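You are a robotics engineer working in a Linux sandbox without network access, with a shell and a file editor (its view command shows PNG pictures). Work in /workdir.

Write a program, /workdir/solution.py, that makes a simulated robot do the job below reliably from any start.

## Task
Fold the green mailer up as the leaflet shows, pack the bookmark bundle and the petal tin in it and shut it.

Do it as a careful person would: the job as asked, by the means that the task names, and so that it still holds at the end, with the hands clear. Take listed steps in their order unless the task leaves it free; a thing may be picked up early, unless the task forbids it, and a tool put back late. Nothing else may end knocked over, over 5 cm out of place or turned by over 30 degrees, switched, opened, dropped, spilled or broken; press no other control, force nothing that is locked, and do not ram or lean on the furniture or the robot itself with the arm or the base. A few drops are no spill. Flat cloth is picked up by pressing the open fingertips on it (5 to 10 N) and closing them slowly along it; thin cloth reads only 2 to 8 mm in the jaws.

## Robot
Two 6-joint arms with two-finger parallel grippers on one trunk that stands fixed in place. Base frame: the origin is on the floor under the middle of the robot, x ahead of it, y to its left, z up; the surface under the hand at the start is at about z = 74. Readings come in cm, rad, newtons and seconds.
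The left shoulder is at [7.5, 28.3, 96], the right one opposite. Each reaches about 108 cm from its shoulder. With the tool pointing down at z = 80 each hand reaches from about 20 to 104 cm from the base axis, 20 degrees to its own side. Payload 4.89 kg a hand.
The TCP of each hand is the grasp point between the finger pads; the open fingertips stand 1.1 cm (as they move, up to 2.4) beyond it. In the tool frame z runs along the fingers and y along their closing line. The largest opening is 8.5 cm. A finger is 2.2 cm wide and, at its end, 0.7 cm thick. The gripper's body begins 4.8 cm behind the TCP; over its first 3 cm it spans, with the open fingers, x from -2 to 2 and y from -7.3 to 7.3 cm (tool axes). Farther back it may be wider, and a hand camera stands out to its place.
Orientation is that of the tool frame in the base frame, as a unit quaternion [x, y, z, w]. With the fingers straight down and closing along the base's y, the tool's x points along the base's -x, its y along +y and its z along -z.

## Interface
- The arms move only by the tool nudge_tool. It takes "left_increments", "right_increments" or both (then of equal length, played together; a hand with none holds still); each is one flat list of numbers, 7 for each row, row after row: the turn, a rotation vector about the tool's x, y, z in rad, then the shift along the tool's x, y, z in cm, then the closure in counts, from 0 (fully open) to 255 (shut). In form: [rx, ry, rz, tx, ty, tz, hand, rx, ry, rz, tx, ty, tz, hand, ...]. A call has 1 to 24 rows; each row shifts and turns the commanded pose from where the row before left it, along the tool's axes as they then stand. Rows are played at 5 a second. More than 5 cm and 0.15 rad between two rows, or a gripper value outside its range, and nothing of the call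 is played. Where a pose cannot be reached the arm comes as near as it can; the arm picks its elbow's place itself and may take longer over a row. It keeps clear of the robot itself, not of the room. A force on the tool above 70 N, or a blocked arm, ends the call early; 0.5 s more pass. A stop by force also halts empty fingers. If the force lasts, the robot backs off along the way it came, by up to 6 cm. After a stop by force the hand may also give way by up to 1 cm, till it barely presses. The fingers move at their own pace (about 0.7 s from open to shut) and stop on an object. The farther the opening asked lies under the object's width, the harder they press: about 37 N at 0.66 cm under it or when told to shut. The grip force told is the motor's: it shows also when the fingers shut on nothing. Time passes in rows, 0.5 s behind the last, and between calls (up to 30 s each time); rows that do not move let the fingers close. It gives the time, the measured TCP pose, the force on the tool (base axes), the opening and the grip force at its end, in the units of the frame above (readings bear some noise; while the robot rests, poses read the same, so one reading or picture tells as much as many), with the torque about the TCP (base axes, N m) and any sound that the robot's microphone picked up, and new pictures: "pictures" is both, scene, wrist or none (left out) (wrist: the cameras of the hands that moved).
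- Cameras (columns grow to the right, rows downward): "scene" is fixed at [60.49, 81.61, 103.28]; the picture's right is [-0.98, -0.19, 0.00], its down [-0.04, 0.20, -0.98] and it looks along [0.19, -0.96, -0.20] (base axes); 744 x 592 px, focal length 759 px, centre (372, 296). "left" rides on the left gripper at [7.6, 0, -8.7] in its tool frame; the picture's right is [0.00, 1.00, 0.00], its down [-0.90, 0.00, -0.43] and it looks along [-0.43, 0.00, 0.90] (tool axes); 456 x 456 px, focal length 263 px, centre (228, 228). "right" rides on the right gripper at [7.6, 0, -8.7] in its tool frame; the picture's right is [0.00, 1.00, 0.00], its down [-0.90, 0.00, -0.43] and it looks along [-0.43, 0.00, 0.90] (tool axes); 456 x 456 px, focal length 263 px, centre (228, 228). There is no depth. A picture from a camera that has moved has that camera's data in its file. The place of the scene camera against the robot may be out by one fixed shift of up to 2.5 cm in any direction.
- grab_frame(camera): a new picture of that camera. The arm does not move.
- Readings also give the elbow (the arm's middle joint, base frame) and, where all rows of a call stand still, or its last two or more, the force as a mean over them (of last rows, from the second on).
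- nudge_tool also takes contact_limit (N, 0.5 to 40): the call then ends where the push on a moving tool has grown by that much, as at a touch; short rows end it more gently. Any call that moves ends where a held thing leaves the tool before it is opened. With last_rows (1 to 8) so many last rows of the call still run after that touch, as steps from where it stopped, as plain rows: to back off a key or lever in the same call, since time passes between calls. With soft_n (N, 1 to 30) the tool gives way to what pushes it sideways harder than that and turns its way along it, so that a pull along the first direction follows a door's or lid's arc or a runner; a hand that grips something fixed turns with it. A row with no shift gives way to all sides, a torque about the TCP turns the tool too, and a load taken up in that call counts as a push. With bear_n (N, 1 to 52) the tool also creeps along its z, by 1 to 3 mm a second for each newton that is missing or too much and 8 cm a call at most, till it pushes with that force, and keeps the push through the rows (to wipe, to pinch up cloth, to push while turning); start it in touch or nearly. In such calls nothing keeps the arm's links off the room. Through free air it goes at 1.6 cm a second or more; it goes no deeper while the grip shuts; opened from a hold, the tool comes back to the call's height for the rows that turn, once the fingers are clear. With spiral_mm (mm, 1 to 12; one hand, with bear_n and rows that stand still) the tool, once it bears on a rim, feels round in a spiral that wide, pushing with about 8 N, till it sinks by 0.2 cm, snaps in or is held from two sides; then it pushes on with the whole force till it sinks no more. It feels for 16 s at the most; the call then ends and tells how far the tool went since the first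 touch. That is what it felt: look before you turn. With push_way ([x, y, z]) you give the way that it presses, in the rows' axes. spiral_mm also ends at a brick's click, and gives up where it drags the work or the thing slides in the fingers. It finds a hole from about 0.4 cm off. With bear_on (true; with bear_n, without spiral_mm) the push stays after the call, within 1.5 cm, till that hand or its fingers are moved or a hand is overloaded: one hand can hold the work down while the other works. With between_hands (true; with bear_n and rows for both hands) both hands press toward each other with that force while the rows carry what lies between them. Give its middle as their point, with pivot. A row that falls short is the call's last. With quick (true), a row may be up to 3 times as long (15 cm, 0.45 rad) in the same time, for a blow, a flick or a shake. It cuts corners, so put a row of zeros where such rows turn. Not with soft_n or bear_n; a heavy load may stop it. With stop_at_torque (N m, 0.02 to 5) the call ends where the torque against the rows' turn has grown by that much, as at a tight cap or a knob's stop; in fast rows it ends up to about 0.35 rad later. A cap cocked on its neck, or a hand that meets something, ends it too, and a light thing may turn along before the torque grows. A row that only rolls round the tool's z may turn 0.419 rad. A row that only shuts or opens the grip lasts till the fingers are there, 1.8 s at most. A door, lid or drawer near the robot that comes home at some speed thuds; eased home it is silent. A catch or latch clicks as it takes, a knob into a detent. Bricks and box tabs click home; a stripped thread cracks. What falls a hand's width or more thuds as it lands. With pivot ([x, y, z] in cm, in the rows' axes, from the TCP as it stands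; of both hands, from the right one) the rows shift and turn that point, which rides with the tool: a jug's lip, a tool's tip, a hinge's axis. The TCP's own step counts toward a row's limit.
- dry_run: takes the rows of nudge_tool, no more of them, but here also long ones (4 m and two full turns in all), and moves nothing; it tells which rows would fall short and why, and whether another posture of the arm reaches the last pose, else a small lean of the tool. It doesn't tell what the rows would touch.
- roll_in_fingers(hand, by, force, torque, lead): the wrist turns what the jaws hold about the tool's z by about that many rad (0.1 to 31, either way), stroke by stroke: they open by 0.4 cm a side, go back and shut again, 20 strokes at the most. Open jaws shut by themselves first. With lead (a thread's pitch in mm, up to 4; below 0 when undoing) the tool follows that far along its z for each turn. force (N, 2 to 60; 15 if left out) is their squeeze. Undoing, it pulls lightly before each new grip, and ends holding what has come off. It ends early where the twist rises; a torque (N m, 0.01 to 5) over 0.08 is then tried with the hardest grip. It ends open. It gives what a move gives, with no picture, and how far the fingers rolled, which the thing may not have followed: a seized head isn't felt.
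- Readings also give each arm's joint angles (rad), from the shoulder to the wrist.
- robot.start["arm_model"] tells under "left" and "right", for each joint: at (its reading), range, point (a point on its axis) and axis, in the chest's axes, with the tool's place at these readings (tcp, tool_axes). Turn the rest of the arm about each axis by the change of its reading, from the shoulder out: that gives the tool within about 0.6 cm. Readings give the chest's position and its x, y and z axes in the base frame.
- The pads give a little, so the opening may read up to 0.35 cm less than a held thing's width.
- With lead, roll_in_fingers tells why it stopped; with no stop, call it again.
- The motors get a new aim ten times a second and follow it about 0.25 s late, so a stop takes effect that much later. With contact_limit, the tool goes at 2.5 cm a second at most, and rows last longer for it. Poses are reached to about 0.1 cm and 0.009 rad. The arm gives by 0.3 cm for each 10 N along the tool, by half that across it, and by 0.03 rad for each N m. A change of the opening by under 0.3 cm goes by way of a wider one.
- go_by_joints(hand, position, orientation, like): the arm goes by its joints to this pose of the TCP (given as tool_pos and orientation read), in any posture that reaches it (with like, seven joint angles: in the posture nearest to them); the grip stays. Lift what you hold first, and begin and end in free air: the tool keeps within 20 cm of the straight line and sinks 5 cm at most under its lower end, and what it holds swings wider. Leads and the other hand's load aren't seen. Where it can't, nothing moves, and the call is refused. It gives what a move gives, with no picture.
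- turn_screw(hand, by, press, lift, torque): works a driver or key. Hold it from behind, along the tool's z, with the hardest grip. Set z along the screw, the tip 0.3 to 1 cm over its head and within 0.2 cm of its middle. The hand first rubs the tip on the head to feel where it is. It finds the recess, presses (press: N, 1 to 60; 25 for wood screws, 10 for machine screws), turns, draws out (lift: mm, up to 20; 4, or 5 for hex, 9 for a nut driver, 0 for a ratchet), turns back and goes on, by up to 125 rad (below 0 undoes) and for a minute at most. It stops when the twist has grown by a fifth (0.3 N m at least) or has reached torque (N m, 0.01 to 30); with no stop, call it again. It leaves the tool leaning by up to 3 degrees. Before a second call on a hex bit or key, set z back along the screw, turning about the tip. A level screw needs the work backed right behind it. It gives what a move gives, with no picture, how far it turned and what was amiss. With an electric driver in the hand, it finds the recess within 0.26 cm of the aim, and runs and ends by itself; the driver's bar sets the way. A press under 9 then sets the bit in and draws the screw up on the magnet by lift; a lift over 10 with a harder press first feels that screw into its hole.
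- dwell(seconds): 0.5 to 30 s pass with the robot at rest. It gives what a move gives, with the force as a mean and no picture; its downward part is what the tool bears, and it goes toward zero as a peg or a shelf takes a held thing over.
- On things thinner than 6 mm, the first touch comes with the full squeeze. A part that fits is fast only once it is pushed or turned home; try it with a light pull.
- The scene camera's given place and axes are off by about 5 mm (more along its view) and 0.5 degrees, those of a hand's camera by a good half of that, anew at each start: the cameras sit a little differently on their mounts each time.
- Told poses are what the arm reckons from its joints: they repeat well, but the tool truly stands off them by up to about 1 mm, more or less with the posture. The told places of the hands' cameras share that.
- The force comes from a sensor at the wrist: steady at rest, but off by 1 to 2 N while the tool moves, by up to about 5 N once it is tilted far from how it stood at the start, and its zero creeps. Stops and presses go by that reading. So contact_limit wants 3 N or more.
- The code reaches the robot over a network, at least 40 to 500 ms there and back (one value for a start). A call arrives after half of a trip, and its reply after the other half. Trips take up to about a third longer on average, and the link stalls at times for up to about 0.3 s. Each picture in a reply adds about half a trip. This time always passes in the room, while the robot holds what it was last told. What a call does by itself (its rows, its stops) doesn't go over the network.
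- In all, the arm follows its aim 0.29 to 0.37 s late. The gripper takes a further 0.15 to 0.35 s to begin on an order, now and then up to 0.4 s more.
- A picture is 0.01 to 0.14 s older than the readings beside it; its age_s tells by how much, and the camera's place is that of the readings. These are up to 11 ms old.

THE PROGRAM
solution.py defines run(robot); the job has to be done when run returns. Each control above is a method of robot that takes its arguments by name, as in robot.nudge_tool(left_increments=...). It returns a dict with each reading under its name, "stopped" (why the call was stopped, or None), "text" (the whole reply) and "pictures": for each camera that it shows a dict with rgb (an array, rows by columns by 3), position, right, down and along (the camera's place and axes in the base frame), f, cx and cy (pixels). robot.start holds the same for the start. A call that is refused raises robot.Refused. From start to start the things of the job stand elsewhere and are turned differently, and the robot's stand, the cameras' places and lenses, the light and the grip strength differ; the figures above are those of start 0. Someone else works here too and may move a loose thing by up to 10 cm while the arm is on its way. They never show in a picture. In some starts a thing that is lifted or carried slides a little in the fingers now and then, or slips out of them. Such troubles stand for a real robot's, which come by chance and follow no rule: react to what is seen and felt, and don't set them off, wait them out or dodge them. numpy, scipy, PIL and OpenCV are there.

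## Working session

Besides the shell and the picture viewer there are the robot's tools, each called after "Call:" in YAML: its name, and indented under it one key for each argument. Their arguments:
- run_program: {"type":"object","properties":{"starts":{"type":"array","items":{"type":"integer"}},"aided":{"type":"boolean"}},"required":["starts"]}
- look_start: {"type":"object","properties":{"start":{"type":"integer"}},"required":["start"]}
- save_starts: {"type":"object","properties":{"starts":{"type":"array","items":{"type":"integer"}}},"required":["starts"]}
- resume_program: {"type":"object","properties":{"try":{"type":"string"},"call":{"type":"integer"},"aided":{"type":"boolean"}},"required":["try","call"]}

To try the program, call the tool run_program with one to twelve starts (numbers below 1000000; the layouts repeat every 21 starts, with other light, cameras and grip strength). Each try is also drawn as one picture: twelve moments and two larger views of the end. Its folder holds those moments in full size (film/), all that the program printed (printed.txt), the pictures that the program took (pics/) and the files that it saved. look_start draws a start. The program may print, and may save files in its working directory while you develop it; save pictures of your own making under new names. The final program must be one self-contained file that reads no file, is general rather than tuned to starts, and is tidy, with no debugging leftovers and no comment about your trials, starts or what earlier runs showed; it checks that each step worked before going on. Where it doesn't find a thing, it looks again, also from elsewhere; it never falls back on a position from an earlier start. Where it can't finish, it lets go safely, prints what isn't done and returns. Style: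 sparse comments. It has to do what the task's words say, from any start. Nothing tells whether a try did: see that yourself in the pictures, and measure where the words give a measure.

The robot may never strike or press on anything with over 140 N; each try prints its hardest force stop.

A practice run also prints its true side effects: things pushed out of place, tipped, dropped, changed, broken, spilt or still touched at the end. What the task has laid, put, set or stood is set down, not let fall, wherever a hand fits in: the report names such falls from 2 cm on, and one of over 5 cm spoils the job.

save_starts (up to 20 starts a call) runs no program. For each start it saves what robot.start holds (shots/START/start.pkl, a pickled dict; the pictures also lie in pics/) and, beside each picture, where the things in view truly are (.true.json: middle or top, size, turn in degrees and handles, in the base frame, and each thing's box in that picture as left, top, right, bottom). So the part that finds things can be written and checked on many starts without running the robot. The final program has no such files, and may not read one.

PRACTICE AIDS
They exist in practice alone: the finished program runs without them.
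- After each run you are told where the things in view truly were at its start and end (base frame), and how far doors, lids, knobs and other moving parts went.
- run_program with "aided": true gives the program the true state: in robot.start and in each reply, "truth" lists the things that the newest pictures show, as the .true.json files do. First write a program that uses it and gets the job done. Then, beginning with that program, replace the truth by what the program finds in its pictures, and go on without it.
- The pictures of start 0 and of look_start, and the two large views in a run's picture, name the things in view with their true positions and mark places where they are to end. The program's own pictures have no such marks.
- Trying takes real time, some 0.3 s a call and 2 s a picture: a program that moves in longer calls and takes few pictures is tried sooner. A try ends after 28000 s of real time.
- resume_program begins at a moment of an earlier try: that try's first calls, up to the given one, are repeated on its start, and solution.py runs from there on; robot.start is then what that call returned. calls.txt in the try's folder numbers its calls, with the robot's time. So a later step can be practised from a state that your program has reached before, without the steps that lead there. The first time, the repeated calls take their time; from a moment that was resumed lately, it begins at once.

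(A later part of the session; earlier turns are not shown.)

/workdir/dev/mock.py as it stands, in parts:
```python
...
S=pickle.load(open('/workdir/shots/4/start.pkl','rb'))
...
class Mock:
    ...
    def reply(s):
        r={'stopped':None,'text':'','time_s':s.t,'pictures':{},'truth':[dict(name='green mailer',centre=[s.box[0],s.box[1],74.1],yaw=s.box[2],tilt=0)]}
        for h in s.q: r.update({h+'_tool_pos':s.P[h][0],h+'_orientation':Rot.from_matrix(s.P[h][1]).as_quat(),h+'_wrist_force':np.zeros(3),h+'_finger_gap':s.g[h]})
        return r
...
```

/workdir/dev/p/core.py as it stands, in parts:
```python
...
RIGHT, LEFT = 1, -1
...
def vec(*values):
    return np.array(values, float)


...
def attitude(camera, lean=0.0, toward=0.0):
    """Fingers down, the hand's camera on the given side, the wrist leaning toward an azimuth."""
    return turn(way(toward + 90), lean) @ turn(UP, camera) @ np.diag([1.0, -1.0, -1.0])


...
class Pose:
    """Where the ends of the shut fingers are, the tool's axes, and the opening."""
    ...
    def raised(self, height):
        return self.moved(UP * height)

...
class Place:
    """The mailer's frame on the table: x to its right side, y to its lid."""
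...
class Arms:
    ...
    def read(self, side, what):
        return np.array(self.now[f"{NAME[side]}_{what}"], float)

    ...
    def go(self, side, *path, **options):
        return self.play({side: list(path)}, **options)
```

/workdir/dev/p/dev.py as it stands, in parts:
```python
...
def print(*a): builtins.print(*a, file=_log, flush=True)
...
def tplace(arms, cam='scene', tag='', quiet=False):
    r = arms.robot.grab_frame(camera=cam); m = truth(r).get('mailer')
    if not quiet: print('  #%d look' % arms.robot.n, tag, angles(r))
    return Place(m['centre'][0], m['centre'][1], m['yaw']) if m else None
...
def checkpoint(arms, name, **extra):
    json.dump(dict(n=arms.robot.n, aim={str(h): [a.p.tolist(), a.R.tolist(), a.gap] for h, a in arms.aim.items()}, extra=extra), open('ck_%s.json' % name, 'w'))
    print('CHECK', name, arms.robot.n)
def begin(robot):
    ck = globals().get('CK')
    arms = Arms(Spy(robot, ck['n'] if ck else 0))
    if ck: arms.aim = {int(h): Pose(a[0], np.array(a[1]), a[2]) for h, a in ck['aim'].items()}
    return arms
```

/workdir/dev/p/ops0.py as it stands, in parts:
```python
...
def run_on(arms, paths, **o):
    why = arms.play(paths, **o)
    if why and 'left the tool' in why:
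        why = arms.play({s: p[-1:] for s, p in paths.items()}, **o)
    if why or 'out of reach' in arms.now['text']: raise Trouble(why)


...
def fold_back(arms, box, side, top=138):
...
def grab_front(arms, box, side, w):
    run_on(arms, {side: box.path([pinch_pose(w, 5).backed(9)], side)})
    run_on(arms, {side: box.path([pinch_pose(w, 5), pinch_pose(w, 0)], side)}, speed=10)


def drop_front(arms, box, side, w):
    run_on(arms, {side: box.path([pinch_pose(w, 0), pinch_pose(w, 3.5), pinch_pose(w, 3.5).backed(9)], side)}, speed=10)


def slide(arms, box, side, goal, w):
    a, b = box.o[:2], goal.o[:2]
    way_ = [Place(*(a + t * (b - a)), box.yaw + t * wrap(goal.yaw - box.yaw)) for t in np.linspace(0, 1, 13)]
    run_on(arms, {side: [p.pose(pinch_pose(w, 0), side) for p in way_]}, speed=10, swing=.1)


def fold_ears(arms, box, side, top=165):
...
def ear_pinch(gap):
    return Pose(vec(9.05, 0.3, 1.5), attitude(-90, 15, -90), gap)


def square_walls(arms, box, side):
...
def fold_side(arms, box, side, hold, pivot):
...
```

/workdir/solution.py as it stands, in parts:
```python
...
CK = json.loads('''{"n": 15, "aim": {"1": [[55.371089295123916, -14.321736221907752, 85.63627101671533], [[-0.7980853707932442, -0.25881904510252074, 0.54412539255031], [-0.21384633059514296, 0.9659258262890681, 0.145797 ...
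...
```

```bash
cd /workdir; ls; ls dev dev/p tmp runs; cat dev/p/core.py
```

```text
__pycache__
dev
pics
runs
shots
solution.py
start0
tmp
dev:
base0.py
last
mk
mock.py
p
vis.py

dev/p:
core.py
dev.py
ops0.py

runs:
003_start0
004_start4
005_start4
006_start4
007_start4
008_start4
009_start4
010_start4
011_start4
012_start4
013_start4
014_start4
015_start4
016_start4
017_start4
018_start4

tmp:
a.png
ck_B.json
ck_C.json
ck_E1.json
ck_E2.json
ck_F.json
ck_S1.json
ck_SQ.json
ck_up-1.json
ck_up1.json
e.py
log.txt
mos.py
scenes.png
top.py
import cv2
import numpy as np
from scipy.spatial.transform import Rotation

TABLE = 74.0
TIP = 2.4
FULL = 8.53
RIGHT, LEFT = 1, -1
NAME = {RIGHT: "right", LEFT: "left"}
UP = np.array([0.0, 0.0, 1.0])


class Trouble(Exception):
    pass


def vec(*values):
    return np.array(values, float)


def unit(v):
    return v / np.linalg.norm(v)


def cos(degrees):
    return np.cos(np.radians(degrees))


def sin(degrees):
    return np.sin(np.radians(degrees))


def wrap(degrees):
    return (degrees + 180) % 360 - 180


def way(azimuth):
    return vec(cos(azimuth), sin(azimuth), 0)


def azimuth(v):
    return np.degrees(np.arctan2(v[1], v[0]))


def turn(axis, degrees):
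    return Rotation.from_rotvec(np.asarray(axis, float) * np.radians(degrees)).as_matrix()


def attitude(camera, lean=0.0, toward=0.0):
    """Fingers down, the hand's camera on the given side, the wrist leaning toward an azimuth."""
    return turn(way(toward + 90), lean) @ turn(UP, camera) @ np.diag([1.0, -1.0, -1.0])


def reach_of_fingers(gap):
    """How far the fingertips stand behind their place when shut."""
    return np.sqrt(5.715 ** 2 - (gap / 2 - 0.55) ** 2) - 5.69


class Pose:
    """Where the ends of the shut fingers are, the tool's axes, and the opening."""

    def __init__(self, p, R, gap=0.0):
        self.p, self.R, self.gap = np.asarray(p, float), R, gap

    @property
    def tcp(self):
        return self.p - TIP * self.R[:, 2]

    def moved(self, shift):
        return Pose(self.p + shift, self.R, self.gap)

    def raised(self, height):
        return self.moved(UP * height)

    def backed(self, length):
        return self.moved(-length * self.R[:, 2])

    def opened(self, gap):
        return Pose(self.p, self.R, gap)

    def turned(self, R, about):
        return Pose(about + R @ (self.p - about), R @ self.R, self.gap)


def touching(point, push, R, gap=0.0):
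    """The pose in which the fingertips, pushing along push, just touch a face at point."""
    n = R.T @ unit(push)
    ahead = reach_of_fingers(gap)
    corners = [vec(x, y * (gap / 2 + thick), ahead - back)
               for x in (-1, 1) for y in (-1, 1) for thick, back in ((0.6, 0.05), (1.2, 0.7))]
    lead = max(c @ n for c in corners)
    return Pose(point - lead * unit(push), R, gap)


class Place:
    """The mailer's frame on the table: x to its right side, y to its lid."""

    def __init__(self, x, y, yaw):
        self.o, self.yaw, self.M = vec(x, y, TABLE), yaw, turn(UP, yaw)

    def point(self, p):
        return self.o + np.asarray(p, float) @ self.M.T

    def local(self, p):
        return (p - self.o) @ self.M

    def pose(self, pose, side=RIGHT):
        """A pose of this frame in the base frame; mirrored for the left side."""
        mirror = np.diag([side, 1.0, 1.0])
        return Pose(self.point(mirror @ pose.p), self.M @ mirror @ pose.R @ np.diag([1.0, side, 1.0]), pose.gap)

    def path(self, poses, side=RIGHT):
        return [self.pose(pose, side) for pose in poses]


class Arms:
    def __init__(self, robot):
        self.robot, self.now = robot, robot.start
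        self.aim = {side: self.measured(side, FULL) for side in NAME}

    def read(self, side, what):
        return np.array(self.now[f"{NAME[side]}_{what}"], float)

    def measured(self, side, gap=None):
        R = Rotation.from_quat(self.read(side, "orientation")).as_matrix()
        return Pose(self.read(side, "tool_pos") + TIP * R[:, 2], R, self.gap(side) if gap is None else gap)

    def gap(self, side):
        return float(self.read(side, "finger_gap"))

    def force(self, side):
        return self.read(side, "wrist_force")

    @staticmethod
    def lean_and_heading(side, pose):
        """The heading is counted so that the wrist's last joint never has to pass its stop."""
        up = -pose.R[:, 2]
        axis = np.cross(UP, up)
        lean = axis / max(np.linalg.norm(axis), 1e-9) * np.arccos(np.clip(up[2], -1, 1))
        heading = azimuth(Rotation.from_rotvec(-lean).apply(pose.R[:, 0]))
        out = pose.p + 26.6 * up - vec(6, -42 * side, 0)
        middle = azimuth(out) - side * np.degrees(np.arcsin(13.3 / max(np.hypot(*out[:2]), 20))) + 180
        return lean, middle + wrap(heading - middle)

    def steps(self, side, path, stride, swing):
        out, a = [], self.aim[side]
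        for b in path:
            (lean_a, head_a), (lean_b, head_b) = self.lean_and_heading(side, a), self.lean_and_heading(side, b)
            if abs(wrap(head_b - head_a)) < 20:
                head_b = head_a + wrap(head_b - head_a)
            angle = np.hypot(np.linalg.norm(lean_b - lean_a), np.radians(head_b - head_a))
            n = max(1, int(np.ceil(max(np.linalg.norm(b.p - a.p) / stride, angle / swing) - 1e-6)))
            for t in np.arange(1, n + 1) / n:
                R = Rotation.from_rotvec(lean_a + t * (lean_b - lean_a)).as_matrix()
                out.append(Pose(a.p + t * (b.p - a.p), R @ attitude(head_a + t * (head_b - head_a)), b.gap))
            a = b
        return out

    def rows(self, side, steps):
        out, a = [], self.aim[side]
        for b in steps:
            out += [*Rotation.from_matrix(a.R.T @ b.R).as_rotvec(), *(a.R.T @ (b.tcp - a.tcp)),
                    round(255 * np.clip(1 - b.gap / FULL, 0, 1))]
            a = b
        return [float(v) for v in out]

    def play(self, paths, speed=18.0, swing=0.12, **options):
        """Moves the hands along their paths together. Gives why it was stopped, if it was."""
        plan = {side: self.steps(side, path, speed / 5, swing) for side, path in paths.items()}
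        n = max(map(len, plan.values()))
        plan = {side: steps + steps[-1:] * (n - len(steps)) for side, steps in plan.items()}
        for i in range(0, n, 24):
            part = {side: steps[i:i + 24] for side, steps in plan.items()}
            rows = {f"{NAME[side]}_increments": self.rows(side, steps) for side, steps in part.items()}
            self.now = self.robot.nudge_tool(**rows, **options)
            why = self.now["stopped"]
            for side, steps in part.items():
                self.aim[side] = self.measured(side, steps[-1].gap) if why else steps[-1]
            if why:
                return why
        return None

    def go(self, side, *path, **options):
        return self.play({side: list(path)}, **options)
```

```bash
cd /workdir; cat dev/p/dev.py; cat dev/p/ops0.py; cat tmp/e.py; cat dev/mk; cat dev/last
```

```text
import builtins, json, pickle, time
np.set_printoptions(precision=2, suppress=True, linewidth=220)
_log = open('log.txt', 'w')
def print(*a): builtins.print(*a, file=_log, flush=True)
def truth(r): return {t['name'].replace('green mailer ', '').replace('green ', ''): t for t in r.get('truth', [])}
def angles(r):
    T = truth(r); m = T.get('mailer'); s = ''
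    if m: s = 'M %.1f %.1f %.1f %d t%s | ' % (m['centre'][0], m['centre'][1], m['centre'][2] - 74.1, m['yaw'], m['tilt'])
    ab = lambda n: ''.join(w[0] for w in n.split()).upper() if ' ' in n else n
    return s + ' '.join('%s=%.0f' % (ab(n), t['now']) for n, t in sorted(T.items()) if 'now' in t and abs(t['now']) >= 2.5)
class Spy:
    def __init__(s, robot, n=0): s.r = robot; s.n = n; s.start = robot.start; s.Refused = robot.Refused; s.last = robot.start
    def __getattr__(s, k):
        f = getattr(s.r, k)
        def g(**kw):
            s.n += 1; r = f(**kw)
            odd = [l for l in r['text'].split('\n') if l and not l.startswith(('left_', 'right_', 'chest', 'time_s', 'left joints', 'right joints', 'commanded pose now lies')) and 'commanded pose now lies' not in l]
            if odd and k not in ('grab_frame', 'dry_run'): print('  #%d NOTE' % s.n, ' / '.join(odd)[:300])
            if k != 'dry_run': s.last = r
            return r
        return g
def tplace(arms, cam='scene', tag='', quiet=False):
    r = arms.robot.grab_frame(camera=cam); m = truth(r).get('mailer')
    if not quiet: print('  #%d look' % arms.robot.n, tag, angles(r))
    return Place(m['centre'][0], m['centre'][1], m['yaw']) if m else None
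def rep(arms, box, tag, sides=(RIGHT, LEFT), look=False):
    s = ' '.join('%s F%s%s' % (NAME[h][0], np.round(box.M.T @ arms.force(h)).astype(int), ' g%.2f' % arms.gap(h) if arms.gap(h) > .01 else '') for h in sides)
    a = angles(arms.robot.grab_frame(camera='scene')) if look else ''
    print('#%d %.0fs' % (arms.robot.n, arms.now['time_s']), tag, s, a)
def checkpoint(arms, name, **extra):
    json.dump(dict(n=arms.robot.n, aim={str(h): [a.p.tolist(), a.R.tolist(), a.gap] for h, a in arms.aim.items()}, extra=extra), open('ck_%s.json' % name, 'w'))
    print('CHECK', name, arms.robot.n)
def begin(robot):
    ck = globals().get('CK')
    arms = Arms(Spy(robot, ck['n'] if ck else 0))
    if ck: arms.aim = {int(h): Pose(a[0], np.array(a[1]), a[2]) for h, a in ck['aim'].items()}
    return arms


X, Y = vec(1, 0, 0), vec(0, 1, 0)
FRONT_HINGE, BACK_HINGE = vec(0, -5.65, 0.15), vec(0, 5.65, 0.15)


def ramp(x, xs, ys):
    return float(np.interp(x, xs, ys))


def on_panel(hinge, out, up, angle, r, R, gap=0.0):
    """Fingertips behind a panel that has swung from out toward up, r from its hinge."""
    along, push = out * cos(angle) + up * sin(angle), up * cos(angle) - out * sin(angle)
    return touching(hinge + r * along - 0.15 * push, push, R, gap)


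def run_on(arms, paths, **o):
    why = arms.play(paths, **o)
    if why and 'left the tool' in why:
        why = arms.play({s: p[-1:] for s, p in paths.items()}, **o)
    if why or 'out of reach' in arms.now['text']: raise Trouble(why)


def press(arms, side, pose, newtons):
    run_on(arms, {side: [pose.raised(5), pose.raised(1.0)]})
    run_on(arms, {side: [pose.raised(-newtons / 20)]}, speed=2.5)


def lift_off(arms, side, h=8):
    run_on(arms, {side: [arms.measured(side, arms.aim[side].gap).raised(h)]}, speed=10)


def front_push(a):
    return on_panel(FRONT_HINGE + 3 * X, -Y, UP, a, ramp(a, (0, 140), (5.2, 4.0)), attitude(-90, ramp(a, (0, 140), (45, 20)), -90))


def pinch_pose(w, gap):
    p = Pose(FRONT_HINGE + vec(4.3, 0, 2.0), attitude(0, 25, 0), gap)
    return p.turned(turn(X, 90 - w), FRONT_HINGE)


def fold_front(arms, box, top=140):
    hold = box.pose(touching(vec(0, 2.5, 0.3), -UP, attitude(0, 30, 30)), LEFT)
    start = front_push(-28)
    run_on(arms, {LEFT: [hold.raised(8)], RIGHT: box.path([start.moved(vec(0, -5, 12))])})
    press(arms, LEFT, hold, 20)
    run_on(arms, {RIGHT: box.path([start.moved(vec(0, -5, 0)), start])}, speed=10)
    rep(arms, box, 'F under')
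    run_on(arms, {RIGHT: box.path([front_push(a) for a in np.linspace(-28, top, 22)] + [front_push(top)] * 2)})
    rep(arms, box, 'F top', look=True)
    run_on(arms, {RIGHT: box.path([front_push(a) for a in np.linspace(top, 60, 8)] + [front_push(60).moved(vec(4, -4, 8))])})
    lift_off(arms, LEFT, 10)


def back_push(a):
    R = attitude(90, ramp(a, (10, 50, 90, 138), (45, 65, 50, 30)), 90)
    return on_panel(BACK_HINGE, Y, UP, a, ramp(a, (55, 105), (21.0, 8.5)), R)


def fold_back(arms, box, side, top=138):
    spot = vec(0, -2.4, 0.3)
    hold = lambda lean: box.pose(Pose(spot + vec(0, 1, 0), attitude(-90)).turned(turn(X, lean), spot), -side)
    start = back_push(-6)
    run_on(arms, {-side: [hold(15).raised(12)], side: box.path([start.moved(vec(0, 5, 14))], side)})
    press(arms, -side, hold(15), 22)
    run_on(arms, {side: box.path([start.moved(vec(0, 4, 0)), start], side), -side: [hold(l).raised(-1.1) for l in np.linspace(15, 48, 8)]}, speed=12)
    run_on(arms, {side: box.path([back_push(a) for a in np.linspace(0, 90, 16)], side)})
    rep(arms, box, 'B 90', look=True)
    run_on(arms, {side: box.path([back_push(a) for a in np.linspace(95, top, 10)], side)})
    rep(arms, box, 'B top', look=True)
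    run_on(arms, {side: box.path([back_push(a) for a in np.linspace(top, 100, 6)] + [back_push(100).moved(vec(0, 8, 0)), back_push(100).moved(vec(0, 14, 12))], side)})
    run_on(arms, {-side: [hold(l).raised(-1.1) for l in np.linspace(48, 10, 8)]})
    lift_off(arms, -side, 12)


def back_ear_push(angle):
    w = ramp(angle, (0, 40, 100, 160), (72, 77, 72, 59))
    R = attitude(0, ramp(angle, (40, 160), (42, 20)), ramp(angle, (0, 50, 160), (12, 0, -70)))
    return on_panel(vec(9.0, 5.65, 0.15) + 1.5 * vec(0, cos(w), sin(w)), X, vec(0, -sin(w), cos(w)), angle, 3.5, R)


def front_ear_push(angle, w=82):
    R = attitude(-90, 90 - w, -90)
    return on_panel(vec(9.0, -5.65, 0.15) + 2.0 * vec(0, -cos(w), sin(w)), X, vec(0, sin(w), cos(w)), angle, 3.3, R)


def grab_front(arms, box, side, w):
    run_on(arms, {side: box.path([pinch_pose(w, 5).backed(9)], side)})
    run_on(arms, {side: box.path([pinch_pose(w, 5), pinch_pose(w, 0)], side)}, speed=10)


def drop_front(arms, box, side, w):
    run_on(arms, {side: box.path([pinch_pose(w, 0), pinch_pose(w, 3.5), pinch_pose(w, 3.5).backed(9)], side)}, speed=10)


def slide(arms, box, side, goal, w):
    a, b = box.o[:2], goal.o[:2]
    way_ = [Place(*(a + t * (b - a)), box.yaw + t * wrap(goal.yaw - box.yaw)) for t in np.linspace(0, 1, 13)]
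    run_on(arms, {side: [p.pose(pinch_pose(w, 0), side) for p in way_]}, speed=10, swing=.1)


def fold_ears(arms, box, side, top=165):
    run_on(arms, {-side: box.path([pinch_pose(82, 0).raised(-.6)], -side)}, speed=5)
    for push, back in ((back_ear_push, 12), (front_ear_push, 8)):
        run_on(arms, {side: box.path([push(-35).backed(back), push(-35)], side)})
        run_on(arms, {side: box.path([push(a) for a in np.linspace(-35, top, 22)], side)})
        rep(arms, box, 'ear', look=True)
        run_on(arms, {side: box.path([push(a) for a in np.linspace(top, 68, 8)] + [push(68).backed(back)], side)})


def ear_pinch(gap):
    return Pose(vec(9.05, 0.3, 1.5), attitude(-90, 15, -90), gap)


def square_walls(arms, box, side):
    R = attitude(0, 22, -90)
    at = lambda y, z: Pose(vec(9.55, y, z), R)
    run_on(arms, {side: box.path([at(4.2, 12), at(4.2, 6.6)], side), -side: box.path([pinch_pose(92, 0).raised(-.6)], -side)})
    run_on(arms, {side: box.path([at(2.4, 5.35), at(0, 3.7)], side)}, speed=3)
    rep(arms, box, 'notch', look=True)
    run_on(arms, {-side: box.path([pinch_pose(92, 0), pinch_pose(92, 3), pinch_pose(92, 3).backed(9)], -side)}, speed=10)
    rep(arms, box, 'F free', look=True)
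    run_on(arms, {-side: box.path([ear_pinch(4).backed(9)], -side)})
    run_on(arms, {-side: box.path([ear_pinch(4), ear_pinch(0)], -side)}, speed=10)
    lift_off(arms, side, 8)
    rep(arms, box, 'ears held', look=True)


SLANT = turn(X, 9)


def flap_push(a):
    return on_panel(vec(9.32, -0.5, 0.15), X, UP, a, 11.0, turn(X, ramp(a, (20, 70), (0, 9))) @ attitude(-90, 45, 0))


def roll_push(angle):
    lean = ramp(angle, (45, 90, 135, 170), (45, 25, 10, 0))
    R = attitude(-90, lean, 0)
    along, push = vec(-sin(angle), 0, cos(angle)), vec(-cos(angle), 0, -sin(angle))
    across = vec(cos(lean), 0, -sin(lean))
    lead = max(0, *(-(t * across + b * R[:, 2]) @ push for t, b in ((0.6, 0.05), (1.2, 0.7))))
    hinge = vec(9.32 - 0.67 * sin(angle / 2), -0.5, 5.96 + 0.67 * cos(angle / 2))
    edge = hinge + ramp(angle, (0, 60), (4.3, 4.4)) * along - (0.15 + lead) * push
    gap = max(0.0, (9.47 + ramp(angle, (135, 180), (0.3, 0)) - edge[0]) / cos(lean))
    return Pose(edge + across * gap / 2 - R[:, 2] * reach_of_fingers(gap), SLANT @ R, gap)


def fold_side(arms, box, side, hold, pivot):
    under = Pose(vec(20.3, -0.5, 0.65), attitude(-90, 45, 0))
    tilted = hold.turned(turn(Y, np.degrees(3.8 / (21.5 + pivot))), vec(pivot, 0, 0))
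    run_on(arms, {side: box.path([under.moved(vec(4, 0, 10)), under.moved(vec(4, 0, 0))], side), -side: box.path([tilted], -side)})
    rep(arms, box, 'lifted', look=True)
    run_on(arms, {side: box.path([under], side)}, speed=10)
    run_on(arms, {-side: box.path([hold.raised(-.5)], -side)}, speed=5, swing=.04)
    run_on(arms, {side: box.path([flap_push(a) for a in np.linspace(15, 92, 14)], side)})
    rep(arms, box, 'flap', look=True)
    checkpoint(arms, 'up%d' % side)
    for a0, a1 in ((5, 90), (90, 135), (135, 165), (165, 180)):
        run_on(arms, {side: box.path([roll_push(a) for a in np.linspace(a0, a1, int((a1 - a0) / 7) + 1)], side)})
        rep(arms, box, 'roll %d' % a1, look=True)
    run_on(arms, {side: box.path([roll_push(180).opened(0)] * 3, side)})
    rep(arms, box, 'squeezed', look=True)


def run(robot):
    arms = begin(robot)
    try:
        box = tplace(arms)
        grab_front(arms, box, RIGHT, 72)
        goal = Place(69, 5, 150)
        slide(arms, box, RIGHT, goal, 72)
        drop_front(arms, goal, RIGHT, 72)
        run_on(arms, {RIGHT: [arms.aim[RIGHT].raised(8), Pose(vec(55, -30, 100), attitude(200))]})
        box = tplace(arms) or goal
        checkpoint(arms, 'C')
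        fold_back(arms, box, RIGHT)
        box = tplace(arms) or goal
        checkpoint(arms, 'B')
        run_on(arms, {LEFT: [Pose(vec(65, 38, 98), attitude(120))], RIGHT: [Pose(vec(52, -5, 104), attitude(170))]})
        grab_front(arms, box, RIGHT, 62)
        goal = Place(69.5, 0, -90)
        slide(arms, box, RIGHT, goal, 62)
        box = tplace(arms)
        fold_ears(arms, box, LEFT)
        drop_front(arms, box, RIGHT, 75)
        box = tplace(arms)
        grab_front(arms, box, LEFT, 72)
        fold_ears(arms, box, RIGHT)
        box = tplace(arms)
        checkpoint(arms, 'E2')
        square_walls(arms, box, RIGHT)
        box = tplace(arms)
        checkpoint(arms, 'SQ')
        fold_side(arms, box, RIGHT, ear_pinch(0), 21.5)
        checkpoint(arms, 'S1')
    except Trouble as t:
        print('TROUBLE', t)
#!/bin/bash
# mk "parts" exp [run ck]
cd /workdir; : > solution.py
for p in $1; do cat dev/p/$p.py >> solution.py; done
if [ -n "$3" ]; then f=$(ls runs/$3*/ck_$4.json); echo "CK = json.loads('''$(cat $f)''')" >> solution.py; python3 -c "import json;print('resume','$(basename $(dirname $f))',json.load(open('$f'))['n'])"; fi
cat $2 >> solution.py
python3 -m py_compile solution.py
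#!/bin/bash
d=$(ls -d /workdir/runs/${2}*/ | tail -1); f=$(find $d -name log.txt | head -1); cat $f | sed -E 's/  +/ /g; s/\[ /[/g; s/ \]/]/g; s/-0\. /0 /g; s/\. / /g; s/\.\]/]/g' | cut -c1-${1:-250}
```

View /workdir/start0/pics/000_scene.png

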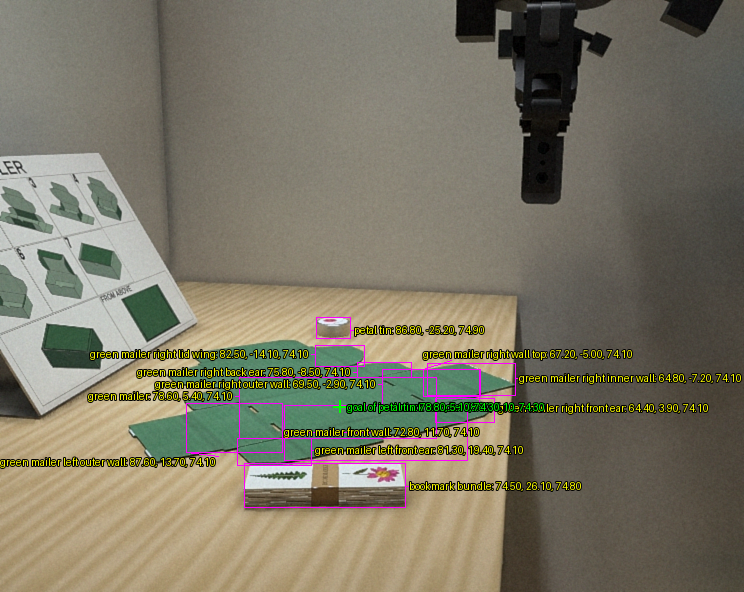

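```bash
cd /workdir; cat dev/mock.py; cat dev/vis.py; cat runs/015_start4/ck_F.json; cat runs/015_start4/calls.txt | head -20
```

```text
"""offline robot: follows the rows by IK, tells reach, wrist and clearance"""
import numpy as np, pickle, sys, importlib.util
from scipy.spatial.transform import Rotation as Rot
S=pickle.load(open('/workdir/shots/4/start.pkl','rb'))
def fk(h,q):
    m=S['arm_model'][h]; R=np.eye(3); t=np.zeros(3); J=[]
    for i in range(7):
        if i==2: continue
        ax=np.array(m['axis'][i]); ax=ax/np.linalg.norm(ax); pt=np.array(m['point'][i])
        J.append((R@ax,R@pt+t)); Ri=Rot.from_rotvec(ax*(q[len(J)-1]-m['at'][i])).as_matrix()
        t=t+R@(pt-Ri@pt); R=R@Ri
    p=R@np.array(m['tcp'])+t
    Jm=np.array([np.r_[np.cross(a,p-o),a*20] for a,o in J]).T
    return p+[0,0,96],R@np.array(m['tool_axes']).T,Jm,[o+[0,0,96] for a,o in J]
def ik(h,q,p,R):
    rg=np.array([r for i,r in enumerate(S['arm_model'][h]['range']) if i!=2])
    for _ in range(25):
        pp,RR,J,_=fk(h,q); e=np.r_[p-pp,20*Rot.from_matrix(R@RR.T).as_rotvec()]
        if np.linalg.norm(e)<.01: break
        d=np.linalg.solve(J.T@J+.5*np.eye(6),J.T@e); q=np.clip(q+d/max(1,np.abs(d).max()/.3),rg[:,0],rg[:,1])
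    return q,np.linalg.norm(e)
def boxpts(x,y,s,d=.7):
    g=[np.linspace(a,b,max(2,int((b-a)/d)+2)) for a,b in (x,y,s)]
    P=np.stack(np.meshgrid(*g,indexing='ij'),-1); m=np.ones(P.shape[:3],bool); m[1:-1,1:-1,1:-1]=False
    return P[m]
def handpts(gap):
    """points (x,y,s behind the shut tip); second result: which are the fingertips"""
    s0=5.69-np.sqrt(5.715**2-(gap/2-.55)**2); g=gap/2; out=[]
    for sg in (-1,1):
        out+=[boxpts((-1.1,1.1),(g,g+.65),(s0,s0+3.7),.4)*[1,sg,1],boxpts((-1.1,1.1),(g+.65,g+1.25),(s0+.65,s0+3.7),.4)*[1,sg,1]]
        k=6.1+1.2*min(1,gap/6)
        for t in np.linspace(0,1,8):
            y=g+2.6+t*(k-g-2.6); s=s0+4.6+t*4.1
            out.append(boxpts((-1.35-.35*t,1.35+.35*t),(y-1.5,y),(s-.4,s+.4))*[1,sg,1])
        out.append(boxpts((-1.7,1.7),(1,k),(s0+8.7,11.5),1)*[1,sg,1])
    a=np.linspace(0,6.28,24)
    for s in np.arange(9,31,1.): out.append(np.c_[np.cos(a),np.sin(a),0*a]*(3.75 if s>=12 else 2)+[0,0,s])
    out+=[boxpts((6.2,9.3),(-1.6,1.6),(10.8,14.2),1),boxpts((-5.8,-3.3),(-2,2),(10.3,14.3),1)]
    P=np.vstack(out); return P,P[:,2]<s0+2
def world(tcp,R,gap):
    P,tip=handpts(gap); return tcp+(P*[1,1,-1]+[0,0,2.4])@R.T,tip
from scipy.spatial import cKDTree
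class Mock:
    class Refused(Exception): pass
    def __init__(s,box):
        s.box=box; s.q={h:np.array([v for i,v in enumerate(S['arm_model'][h]['at']) if i!=2]) for h in('left','right')}
        s.P={h:fk(h,s.q[h])[:2] for h in s.q}; s.g={h:8.53 for h in s.q}; s.n=0; s.t=0; s.start=s.reply(); s.start['arm_model']=S['arm_model']; s.card=None
    def reply(s):
        r={'stopped':None,'text':'','time_s':s.t,'pictures':{},'truth':[dict(name='green mailer',centre=[s.box[0],s.box[1],74.1],yaw=s.box[2],tilt=0)]}
        for h in s.q: r.update({h+'_tool_pos':s.P[h][0],h+'_orientation':Rot.from_matrix(s.P[h][1]).as_quat(),h+'_wrist_force':np.zeros(3),h+'_finger_gap':s.g[h]})
        return r
    def grab_frame(s,**k): s.n+=1; return s.reply()
    def dwell(s,**k): s.n+=1; return s.reply()
    def nudge_tool(s,**k):
        s.n+=1; rows={h:np.reshape(k[h+'_increments'],(-1,7)) for h in s.q if h+'_increments' in k}; n=len(next(iter(rows.values()))); s.t+=n/5+.7
        hh=lo=s5=99; err=q6=0
        for i in range(n):
            for h in rows:
                r=rows[h][i]; assert np.linalg.norm(r[:3])<=.15 and np.linalg.norm(r[3:6])<=5,r
                p,R=s.P[h]; s.P[h]=(p+R@r[3:6],R@Rot.from_rotvec(r[:3]).as_matrix()); s.g[h]=8.53*(1-r[6]/255)
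                s.q[h],e=ik(h,s.q[h],*s.P[h]); err=max(err,e); s5=min(s5,abs(np.sin(s.q[h][4]))); q6=max(q6,abs(s.q[h][5]))
            W={h:world(*s.P[h],s.g[h]) for h in s.q}
            hh=min(hh,cKDTree(W['left'][0]).query(W['right'][0])[0].min())
            for h in rows: lo=min(lo,W[h][0][~W[h][1],2].min()-74)
        bad=[t for t,c in (('IK %.1f'%err,err>.1),('hands %.1f'%hh,hh<4),('low %.1f'%lo,lo<.8),('sing %.2f'%s5,s5<.4),('q6 %.0f'%np.degrees(q6),q6>2.85)) if c]
        if bad: print('  call',s.n,'+'.join(rows),n,'rows:',*bad)
        return s.reply()
if __name__=='__main__':
    import os; os.chdir('/workdir/tmp')
    sp=importlib.util.spec_from_file_location('sol','/workdir/solution.py'); m=importlib.util.module_from_spec(sp); sp.loader.exec_module(m)
    r=Mock([float(v) for v in sys.argv[1:4]]); m.run(r); print('calls',r.n,'time %.0f'%r.t)
import numpy as np, cv2, json, glob
def load(path):
    c=json.load(open(path.replace('.png','.json')))
    c={k:(np.array(v) if isinstance(v,list) else v) for k,v in c.items()}
    c['rgb']=cv2.imread(path)[:,:,::-1].copy(); return c
def proj(c,P):
    d=P-c['position']; z=d@c['along']
    return np.stack([c['cx']+c['f']*(d@c['right'])/z,c['cy']+c['f']*(d@c['down'])/z],-1),z
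{"n": 15, "aim": {"1": [[55.371089295123916, -14.321736221907752, 85.63627101671533], [[-0.7980853707932442, -0.25881904510252074, 0.54412539255031], [-0.21384633059514296, 0.9659258262890681, 0.14579795951512317], [-0.563320058063622, -5.369108328027968e-17, -0.8262387743159948]], 0.0], "-1": [[68.7088703442903, -3.5954172534683724, 84.7493201090702], [[-0.288141112076629, 0.9493322945694622, -0.12547068987904397], [0.850158311609185, 0.1933099611462361, -0.4897571889451555], [-0.44068758177768474, -0.2477891309341885, -0.8627832878874139]], 0.0]}, "extra": {}}1 0.1 s grab_frame
2 3.8 s nudge_tool
3 5.3 s nudge_tool
4 8.5 s nudge_tool
5 10.2 s nudge_tool
6 10.3 s grab_frame
7 13.8 s nudge_tool
8 15.2 s nudge_tool
9 16.7 s nudge_tool
10 19.2 s nudge_tool
11 24.7 s nudge_tool
12 24.8 s grab_frame
13 27.8 s nudge_tool
14 29.7 s nudge_tool
15 29.8 s grab_frame
16 33.9 s nudge_tool
17 35.9 s nudge_tool
18 35.9 s grab_frame
19 37.9 s nudge_tool
20 37.9 s grab_frame
```

```bash
cd /workdir; cat > tmp/e.py <<'EOF'


def home(arms, *sides):
    run_on(arms, {s: [arms.aim[s].raised(max(0, 92 - arms.aim[s].p[2])), Pose(vec(52, -33 * s, 98), attitude(180), arms.aim[s].gap)] for s in sides}, speed=24, swing=.14)


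def run(robot):
    arms = begin(robot)
    try:
        box = tplace(arms)
        home(arms, LEFT)
        grab_front(arms, box, RIGHT, 72)
        goal = Place(69, 5, 150)
        slide(arms, box, RIGHT, goal, 72)
        drop_front(arms, goal, RIGHT, 72)
        home(arms, RIGHT)
        box = tplace(arms) if arms.robot.r.__class__.__name__ != 'Mock' else goal
        checkpoint(arms, 'C')
        fold_back(arms, box, RIGHT)
        home(arms, RIGHT, LEFT)
        box = tplace(arms) if arms.robot.r.__class__.__name__ != 'Mock' else goal
        checkpoint(arms, 'B')
        grab_front(arms, box, RIGHT, 62)
        goal = Place(69.5, 0, -90)
        slide(arms, box, RIGHT, goal, 62)
        box = tplace(arms) if arms.robot.r.__class__.__name__ != 'Mock' else goal
        fold_ears(arms, box, LEFT)
        drop_front(arms, box, RIGHT, 75)
        home(arms, RIGHT, LEFT)
        box = tplace(arms) if arms.robot.r.__class__.__name__ != 'Mock' else goal
        grab_front(arms, box, LEFT, 72)
        fold_ears(arms, box, RIGHT)
        box = tplace(arms) if arms.robot.r.__class__.__name__ != 'Mock' else goal
        checkpoint(arms, 'E2')
        square_walls(arms, box, RIGHT)
        box = tplace(arms) if arms.robot.r.__class__.__name__ != 'Mock' else goal
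        checkpoint(arms, 'SQ')
        fold_side(arms, box, RIGHT, ear_pinch(0), 21.5)
        checkpoint(arms, 'S1')
    except Trouble as t:
        print('TROUBLE', t)
EOF
cd dev; ./mk "core dev ops0" tmp/e.py 015 F; python3 mock.py 66.3 -4.2 -74; cat ../tmp/log.txt | head -50
```

```text
resume 015_start4 15
  call 6 right 13 rows: IK 52.8
  call 7 right 7 rows: IK 52.5
  call 8 right 13 rows: IK 57.4
  call 9 left+right 18 rows: IK 67.1
  call 12 left+right 8 rows: IK 67.9
  call 13 right 16 rows: IK 67.2
  call 15 right 10 rows: IK 68.3
  call 17 right 13 rows: IK 68.3
  call 21 left+right 11 rows: IK 70.5 sing 0.26 q6 175
  call 22 right 16 rows: IK 57.0 q6 175
  call 23 right 6 rows: IK 50.3 q6 175
  call 24 right 24 rows: IK 44.2 q6 175
  call 25 right 13 rows: IK 10.0
  call 26 right 3 rows: IK 15.4
  call 35 right 7 rows: IK 19.1
  call 36 left+right 15 rows: IK 48.7 q6 175
  call 40 right 19 rows: IK 47.6 low -0.8 q6 175
  call 41 right 22 rows: IK 29.5 low -0.8
  call 43 right 12 rows: IK 29.7
  call 44 right 18 rows: IK 37.6 q6 175
  call 45 right 22 rows: IK 34.9 q6 175
  call 47 right 11 rows: IK 38.1 q6 175
  call 48 left+right 16 rows: IK 36.7 q6 175
  call 49 right 9 rows: IK 25.8
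  call 55 right 8 rows: IK 52.3
  call 57 left+right 17 rows: IK 50.6 q6 175
  call 59 right 2 rows: IK 14.6 q6 175
  call 61 right 14 rows: IK 26.2 q6 175
  call 63 right 13 rows: IK 30.3 q6 175
  call 65 right 7 rows: IK 30.5 q6 175
  call 67 right 5 rows: IK 32.3 q6 175
  call 69 right 3 rows: IK 32.6 q6 175
  call 71 right 3 rows: IK 32.4 q6 175
calls 72 time 169
  #16 look  M 66.3 -4.2 0.0 -74 t0 | 
CHECK C 23
#29 37s B 90 r F[0 0 0] l F[0 0 0] M 66.3 -4.2 0.0 -74 t0 | 
#31 40s B top r F[0 0 0] l F[0 0 0] M 66.3 -4.2 0.0 -74 t0 | 
CHECK B 36
#44 80s ear r F[0 0 0] l F[0 0 0] M 66.3 -4.2 0.0 -74 t0 | 
#48 93s ear r F[0 0 0] l F[0 0 0] M 66.3 -4.2 0.0 -74 t0 | 
#57 118s ear r F[0 0 0] l F[0 0 0] M 66.3 -4.2 0.0 -74 t0 | 
#61 130s ear r F[0 0 0] l F[0 0 0] M 66.3 -4.2 0.0 -74 t0 | 
CHECK E2 62
#65 139s notch r F[0 0 0] l F[0 0 0] M 66.3 -4.2 0.0 -74 t0 | 
#67 141s F free r F[0 0 0] l F[0 0 0] g3.01 M 66.3 -4.2 0.0 -74 t0 | 
#71 149s ears held r F[0 0 0] l F[0 0 0] M 66.3 -4.2 0.0 -74 t0 | 
CHECK SQ 71
#73 153s lifted r F[0 0 0] l F[0 0 0] M 66.3 -4.2 0.0 -74 t0 | 
#77 159s flap r F[0 0 0] l F[0 0 0] M 66.3 -4.2 0.0 -74 t0 | 
CHECK up1 77
#79 162s roll 90 r F[0 0 0] g5.89 l F[0 0 0] M 66.3 -4.2 0.0 -74 t0 | 
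#81 165s roll 135 r F[0 0 0] g4.35 l F[0 0 0] M 66.3 -4.2 0.0 -74 t0 | 
#83 166s roll 165 r F[0 0 0] g2.21 l F[0 0 0] M 66.3 -4.2 0.0 -74 t0 | 
#85 168s roll 180 r F[0 0 0] g0.97 l F[0 0 0] M 66.3 -4.2 0.0 -74 t0 | 
#87 169s squeezed r F[0 0 0] l F[0 0 0] M 66.3 -4.2 0.0 -74 t0 | 
CHECK S1 87
```

```bash
cd /workdir/dev; python3 - <<'EOF'
s=open('mock.py').read()
s=s.replace("r=Mock([float(v) for v in sys.argv[1:4]]); m.run(r)","""r=Mock([float(v) for v in sys.argv[1:4]])
    if hasattr(m,'CK'):
        a=m.Arms(r); r.quiet=True
        for h,v in m.CK['aim'].items():
            g=m.Pose(v[0],np.array(v[1]),v[2]); a.go(int(h),g)
        r.quiet=False; r.n=m.CK['n']; r.t=0; st=r.reply(); st['arm_model']=S['arm_model']; r.start=st
    m.run(r)""")
s=s.replace("if bad: print(","if bad and not getattr(s,'quiet',0): print(")
open('mock.py','w').write(s)
EOF
python3 mock.py 66.3 -4.2 -74
```

```text
  call 22 right 7 rows: hands 0.4
  call 23 right 13 rows: hands 0.3
  call 27 left+right 8 rows: low -2.6
  call 28 right 16 rows: low -0.4
  call 30 right 10 rows: hands 3.8
  call 32 right 13 rows: hands 3.8
  call 33 left 8 rows: low 0.3
  call 36 right 16 rows: IK 28.4 hands 0.6
  call 37 right 6 rows: IK 21.9 hands 2.7
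  call 38 right 24 rows: hands 3.3
  call 46 left 22 rows: hands 3.5
  call 48 left 11 rows: hands 3.5
  call 59 right 22 rows: hands 3.5
  call 61 right 11 rows: hands 3.5
calls 86 time 165
```

```bash
cd /workdir/dev; sed -i 's/Pose(vec(52, -33 \* s, 98), attitude(180)/Pose(vec(44, -48 * s, 98), attitude(180)/' ../tmp/e.py; ./mk "core dev ops0" tmp/e.py 015 F; sed -i 's/            W={h:world/            if s.n in DBG: print(s.n,i,[(h,np.degrees(s.q[h]).round(),s.P[h][0].round(1)) for h in rows])\n            W={h:world/; s/^class Mock:/import os\nDBG=[int(v) for v in os.environ.get("DBG","").split()]\nclass Mock:/' mock.py; DBG="36 37" python3 mock.py 66.3 -4.2 -74
```

```text
resume 015_start4 15
  call 27 left+right 8 rows: low -2.6
  call 28 right 16 rows: low -0.4
  call 30 right 10 rows: hands 3.8
  call 32 right 13 rows: hands 3.8
  call 33 left 8 rows: low 0.3
36 0 [('right', array([-23., -14., 124., 111.,  91., -22.]), array([ 45.1, -44.6,  99.7]))]
36 1 [('right', array([-16., -12., 124., 114.,  93., -14.]), array([ 46.3, -41.2,  98.9]))]
36 2 [('right', array([-10.,  -9., 123., 117.,  95.,  -7.]), array([ 47.4, -37.9,  98.2]))]
36 3 [('right', array([ -4.,  -6., 122., 119.,  97.,   1.]), array([ 48.6, -34.5,  97.4]))]
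36 4 [('right', array([  2.,  -2., 120., 120.,  99.,   7.]), array([ 49.7, -31.1,  96.6]))]
36 5 [('right', array([  7.,   2., 117., 121., 101.,  14.]), array([ 50.8, -27.7,  95.9]))]
36 6 [('right', array([ 12.,   6., 114., 121., 103.,  20.]), array([ 52. , -24.4,  95.1]))]
36 7 [('right', array([ 16.,  10., 111., 120., 105.,  25.]), array([ 53.1, -21. ,  94.4]))]
36 8 [('right', array([ 20.,  14., 106., 119., 107.,  31.]), array([ 54.3, -17.6,  93.6]))]
36 9 [('right', array([ 23.,  19., 102., 118., 108.,  36.]), array([ 55.4, -14.2,  92.8]))]
36 10 [('right', array([ 27.,  23.,  96., 115., 110.,  40.]), array([ 56.5, -10.9,  92.1]))]
36 11 [('right', array([ 30.,  28.,  91., 113., 111.,  45.]), array([57.7, -7.5, 91.3]))]
36 12 [('right', array([ 32.,  33.,  84., 110., 113.,  49.]), array([58.8, -4.1, 90.5]))]
36 13 [('right', array([ 34.,  38.,  77., 106., 114.,  53.]), array([60. , -0.7, 89.7]))]
36 14 [('right', array([ 37.,  43.,  69., 101., 116.,  57.]), array([61.1,  2.6, 89. ]))]
36 15 [('right', array([ 39.,  49.,  60.,  96., 117.,  61.]), array([62.3,  6. , 88.2]))]
36 16 [('right', array([ 40.,  55.,  50.,  90., 118.,  64.]), array([63.4,  9.4, 87.4]))]
36 17 [('right', array([ 42.,  63.,  36.,  82., 119.,  68.]), array([64.5, 12.7, 86.6]))]
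36 18 [('right', array([ 43.,  77.,   9.,  67., 120.,  71.]), array([65.7, 16.1, 85.8]))]
36 19 [('right', array([ 45.,  96.,   2.,  40., 121.,  73.]), array([66.8, 19.5, 85. ]))]
  call 36 right 20 rows: IK 28.4
37 0 [('right', array([ 44.,  93.,   2.,  49., 122.,  73.]), array([67.1, 18.4, 83.6]))]
37 1 [('right', array([ 44.,  90.,   2.,  56., 122.,  72.]), array([67.4, 17.4, 82.2]))]
37 2 [('right', array([ 43.,  89.,   2.,  60., 122.,  72.]), array([67.7, 16.3, 80.7]))]
37 3 [('right', array([ 42.,  86.,   2.,  66., 122.,  72.]), array([67.9, 15.3, 79.3]))]
37 4 [('right', array([ 42.,  80.,  14.,  75., 122.,  71.]), array([68.2, 14.2, 77.8]))]
37 5 [('right', array([ 42.,  80.,  14.,  75., 122.,  71.]), array([68.2, 14.2, 77.8]))]
  call 37 right 6 rows: IK 21.9
  call 46 left 22 rows: hands 3.5
  call 48 left 11 rows: hands 3.5
  call 59 right 22 rows: hands 3.5
  call 61 right 11 rows: hands 3.5
calls 86 time 167
```

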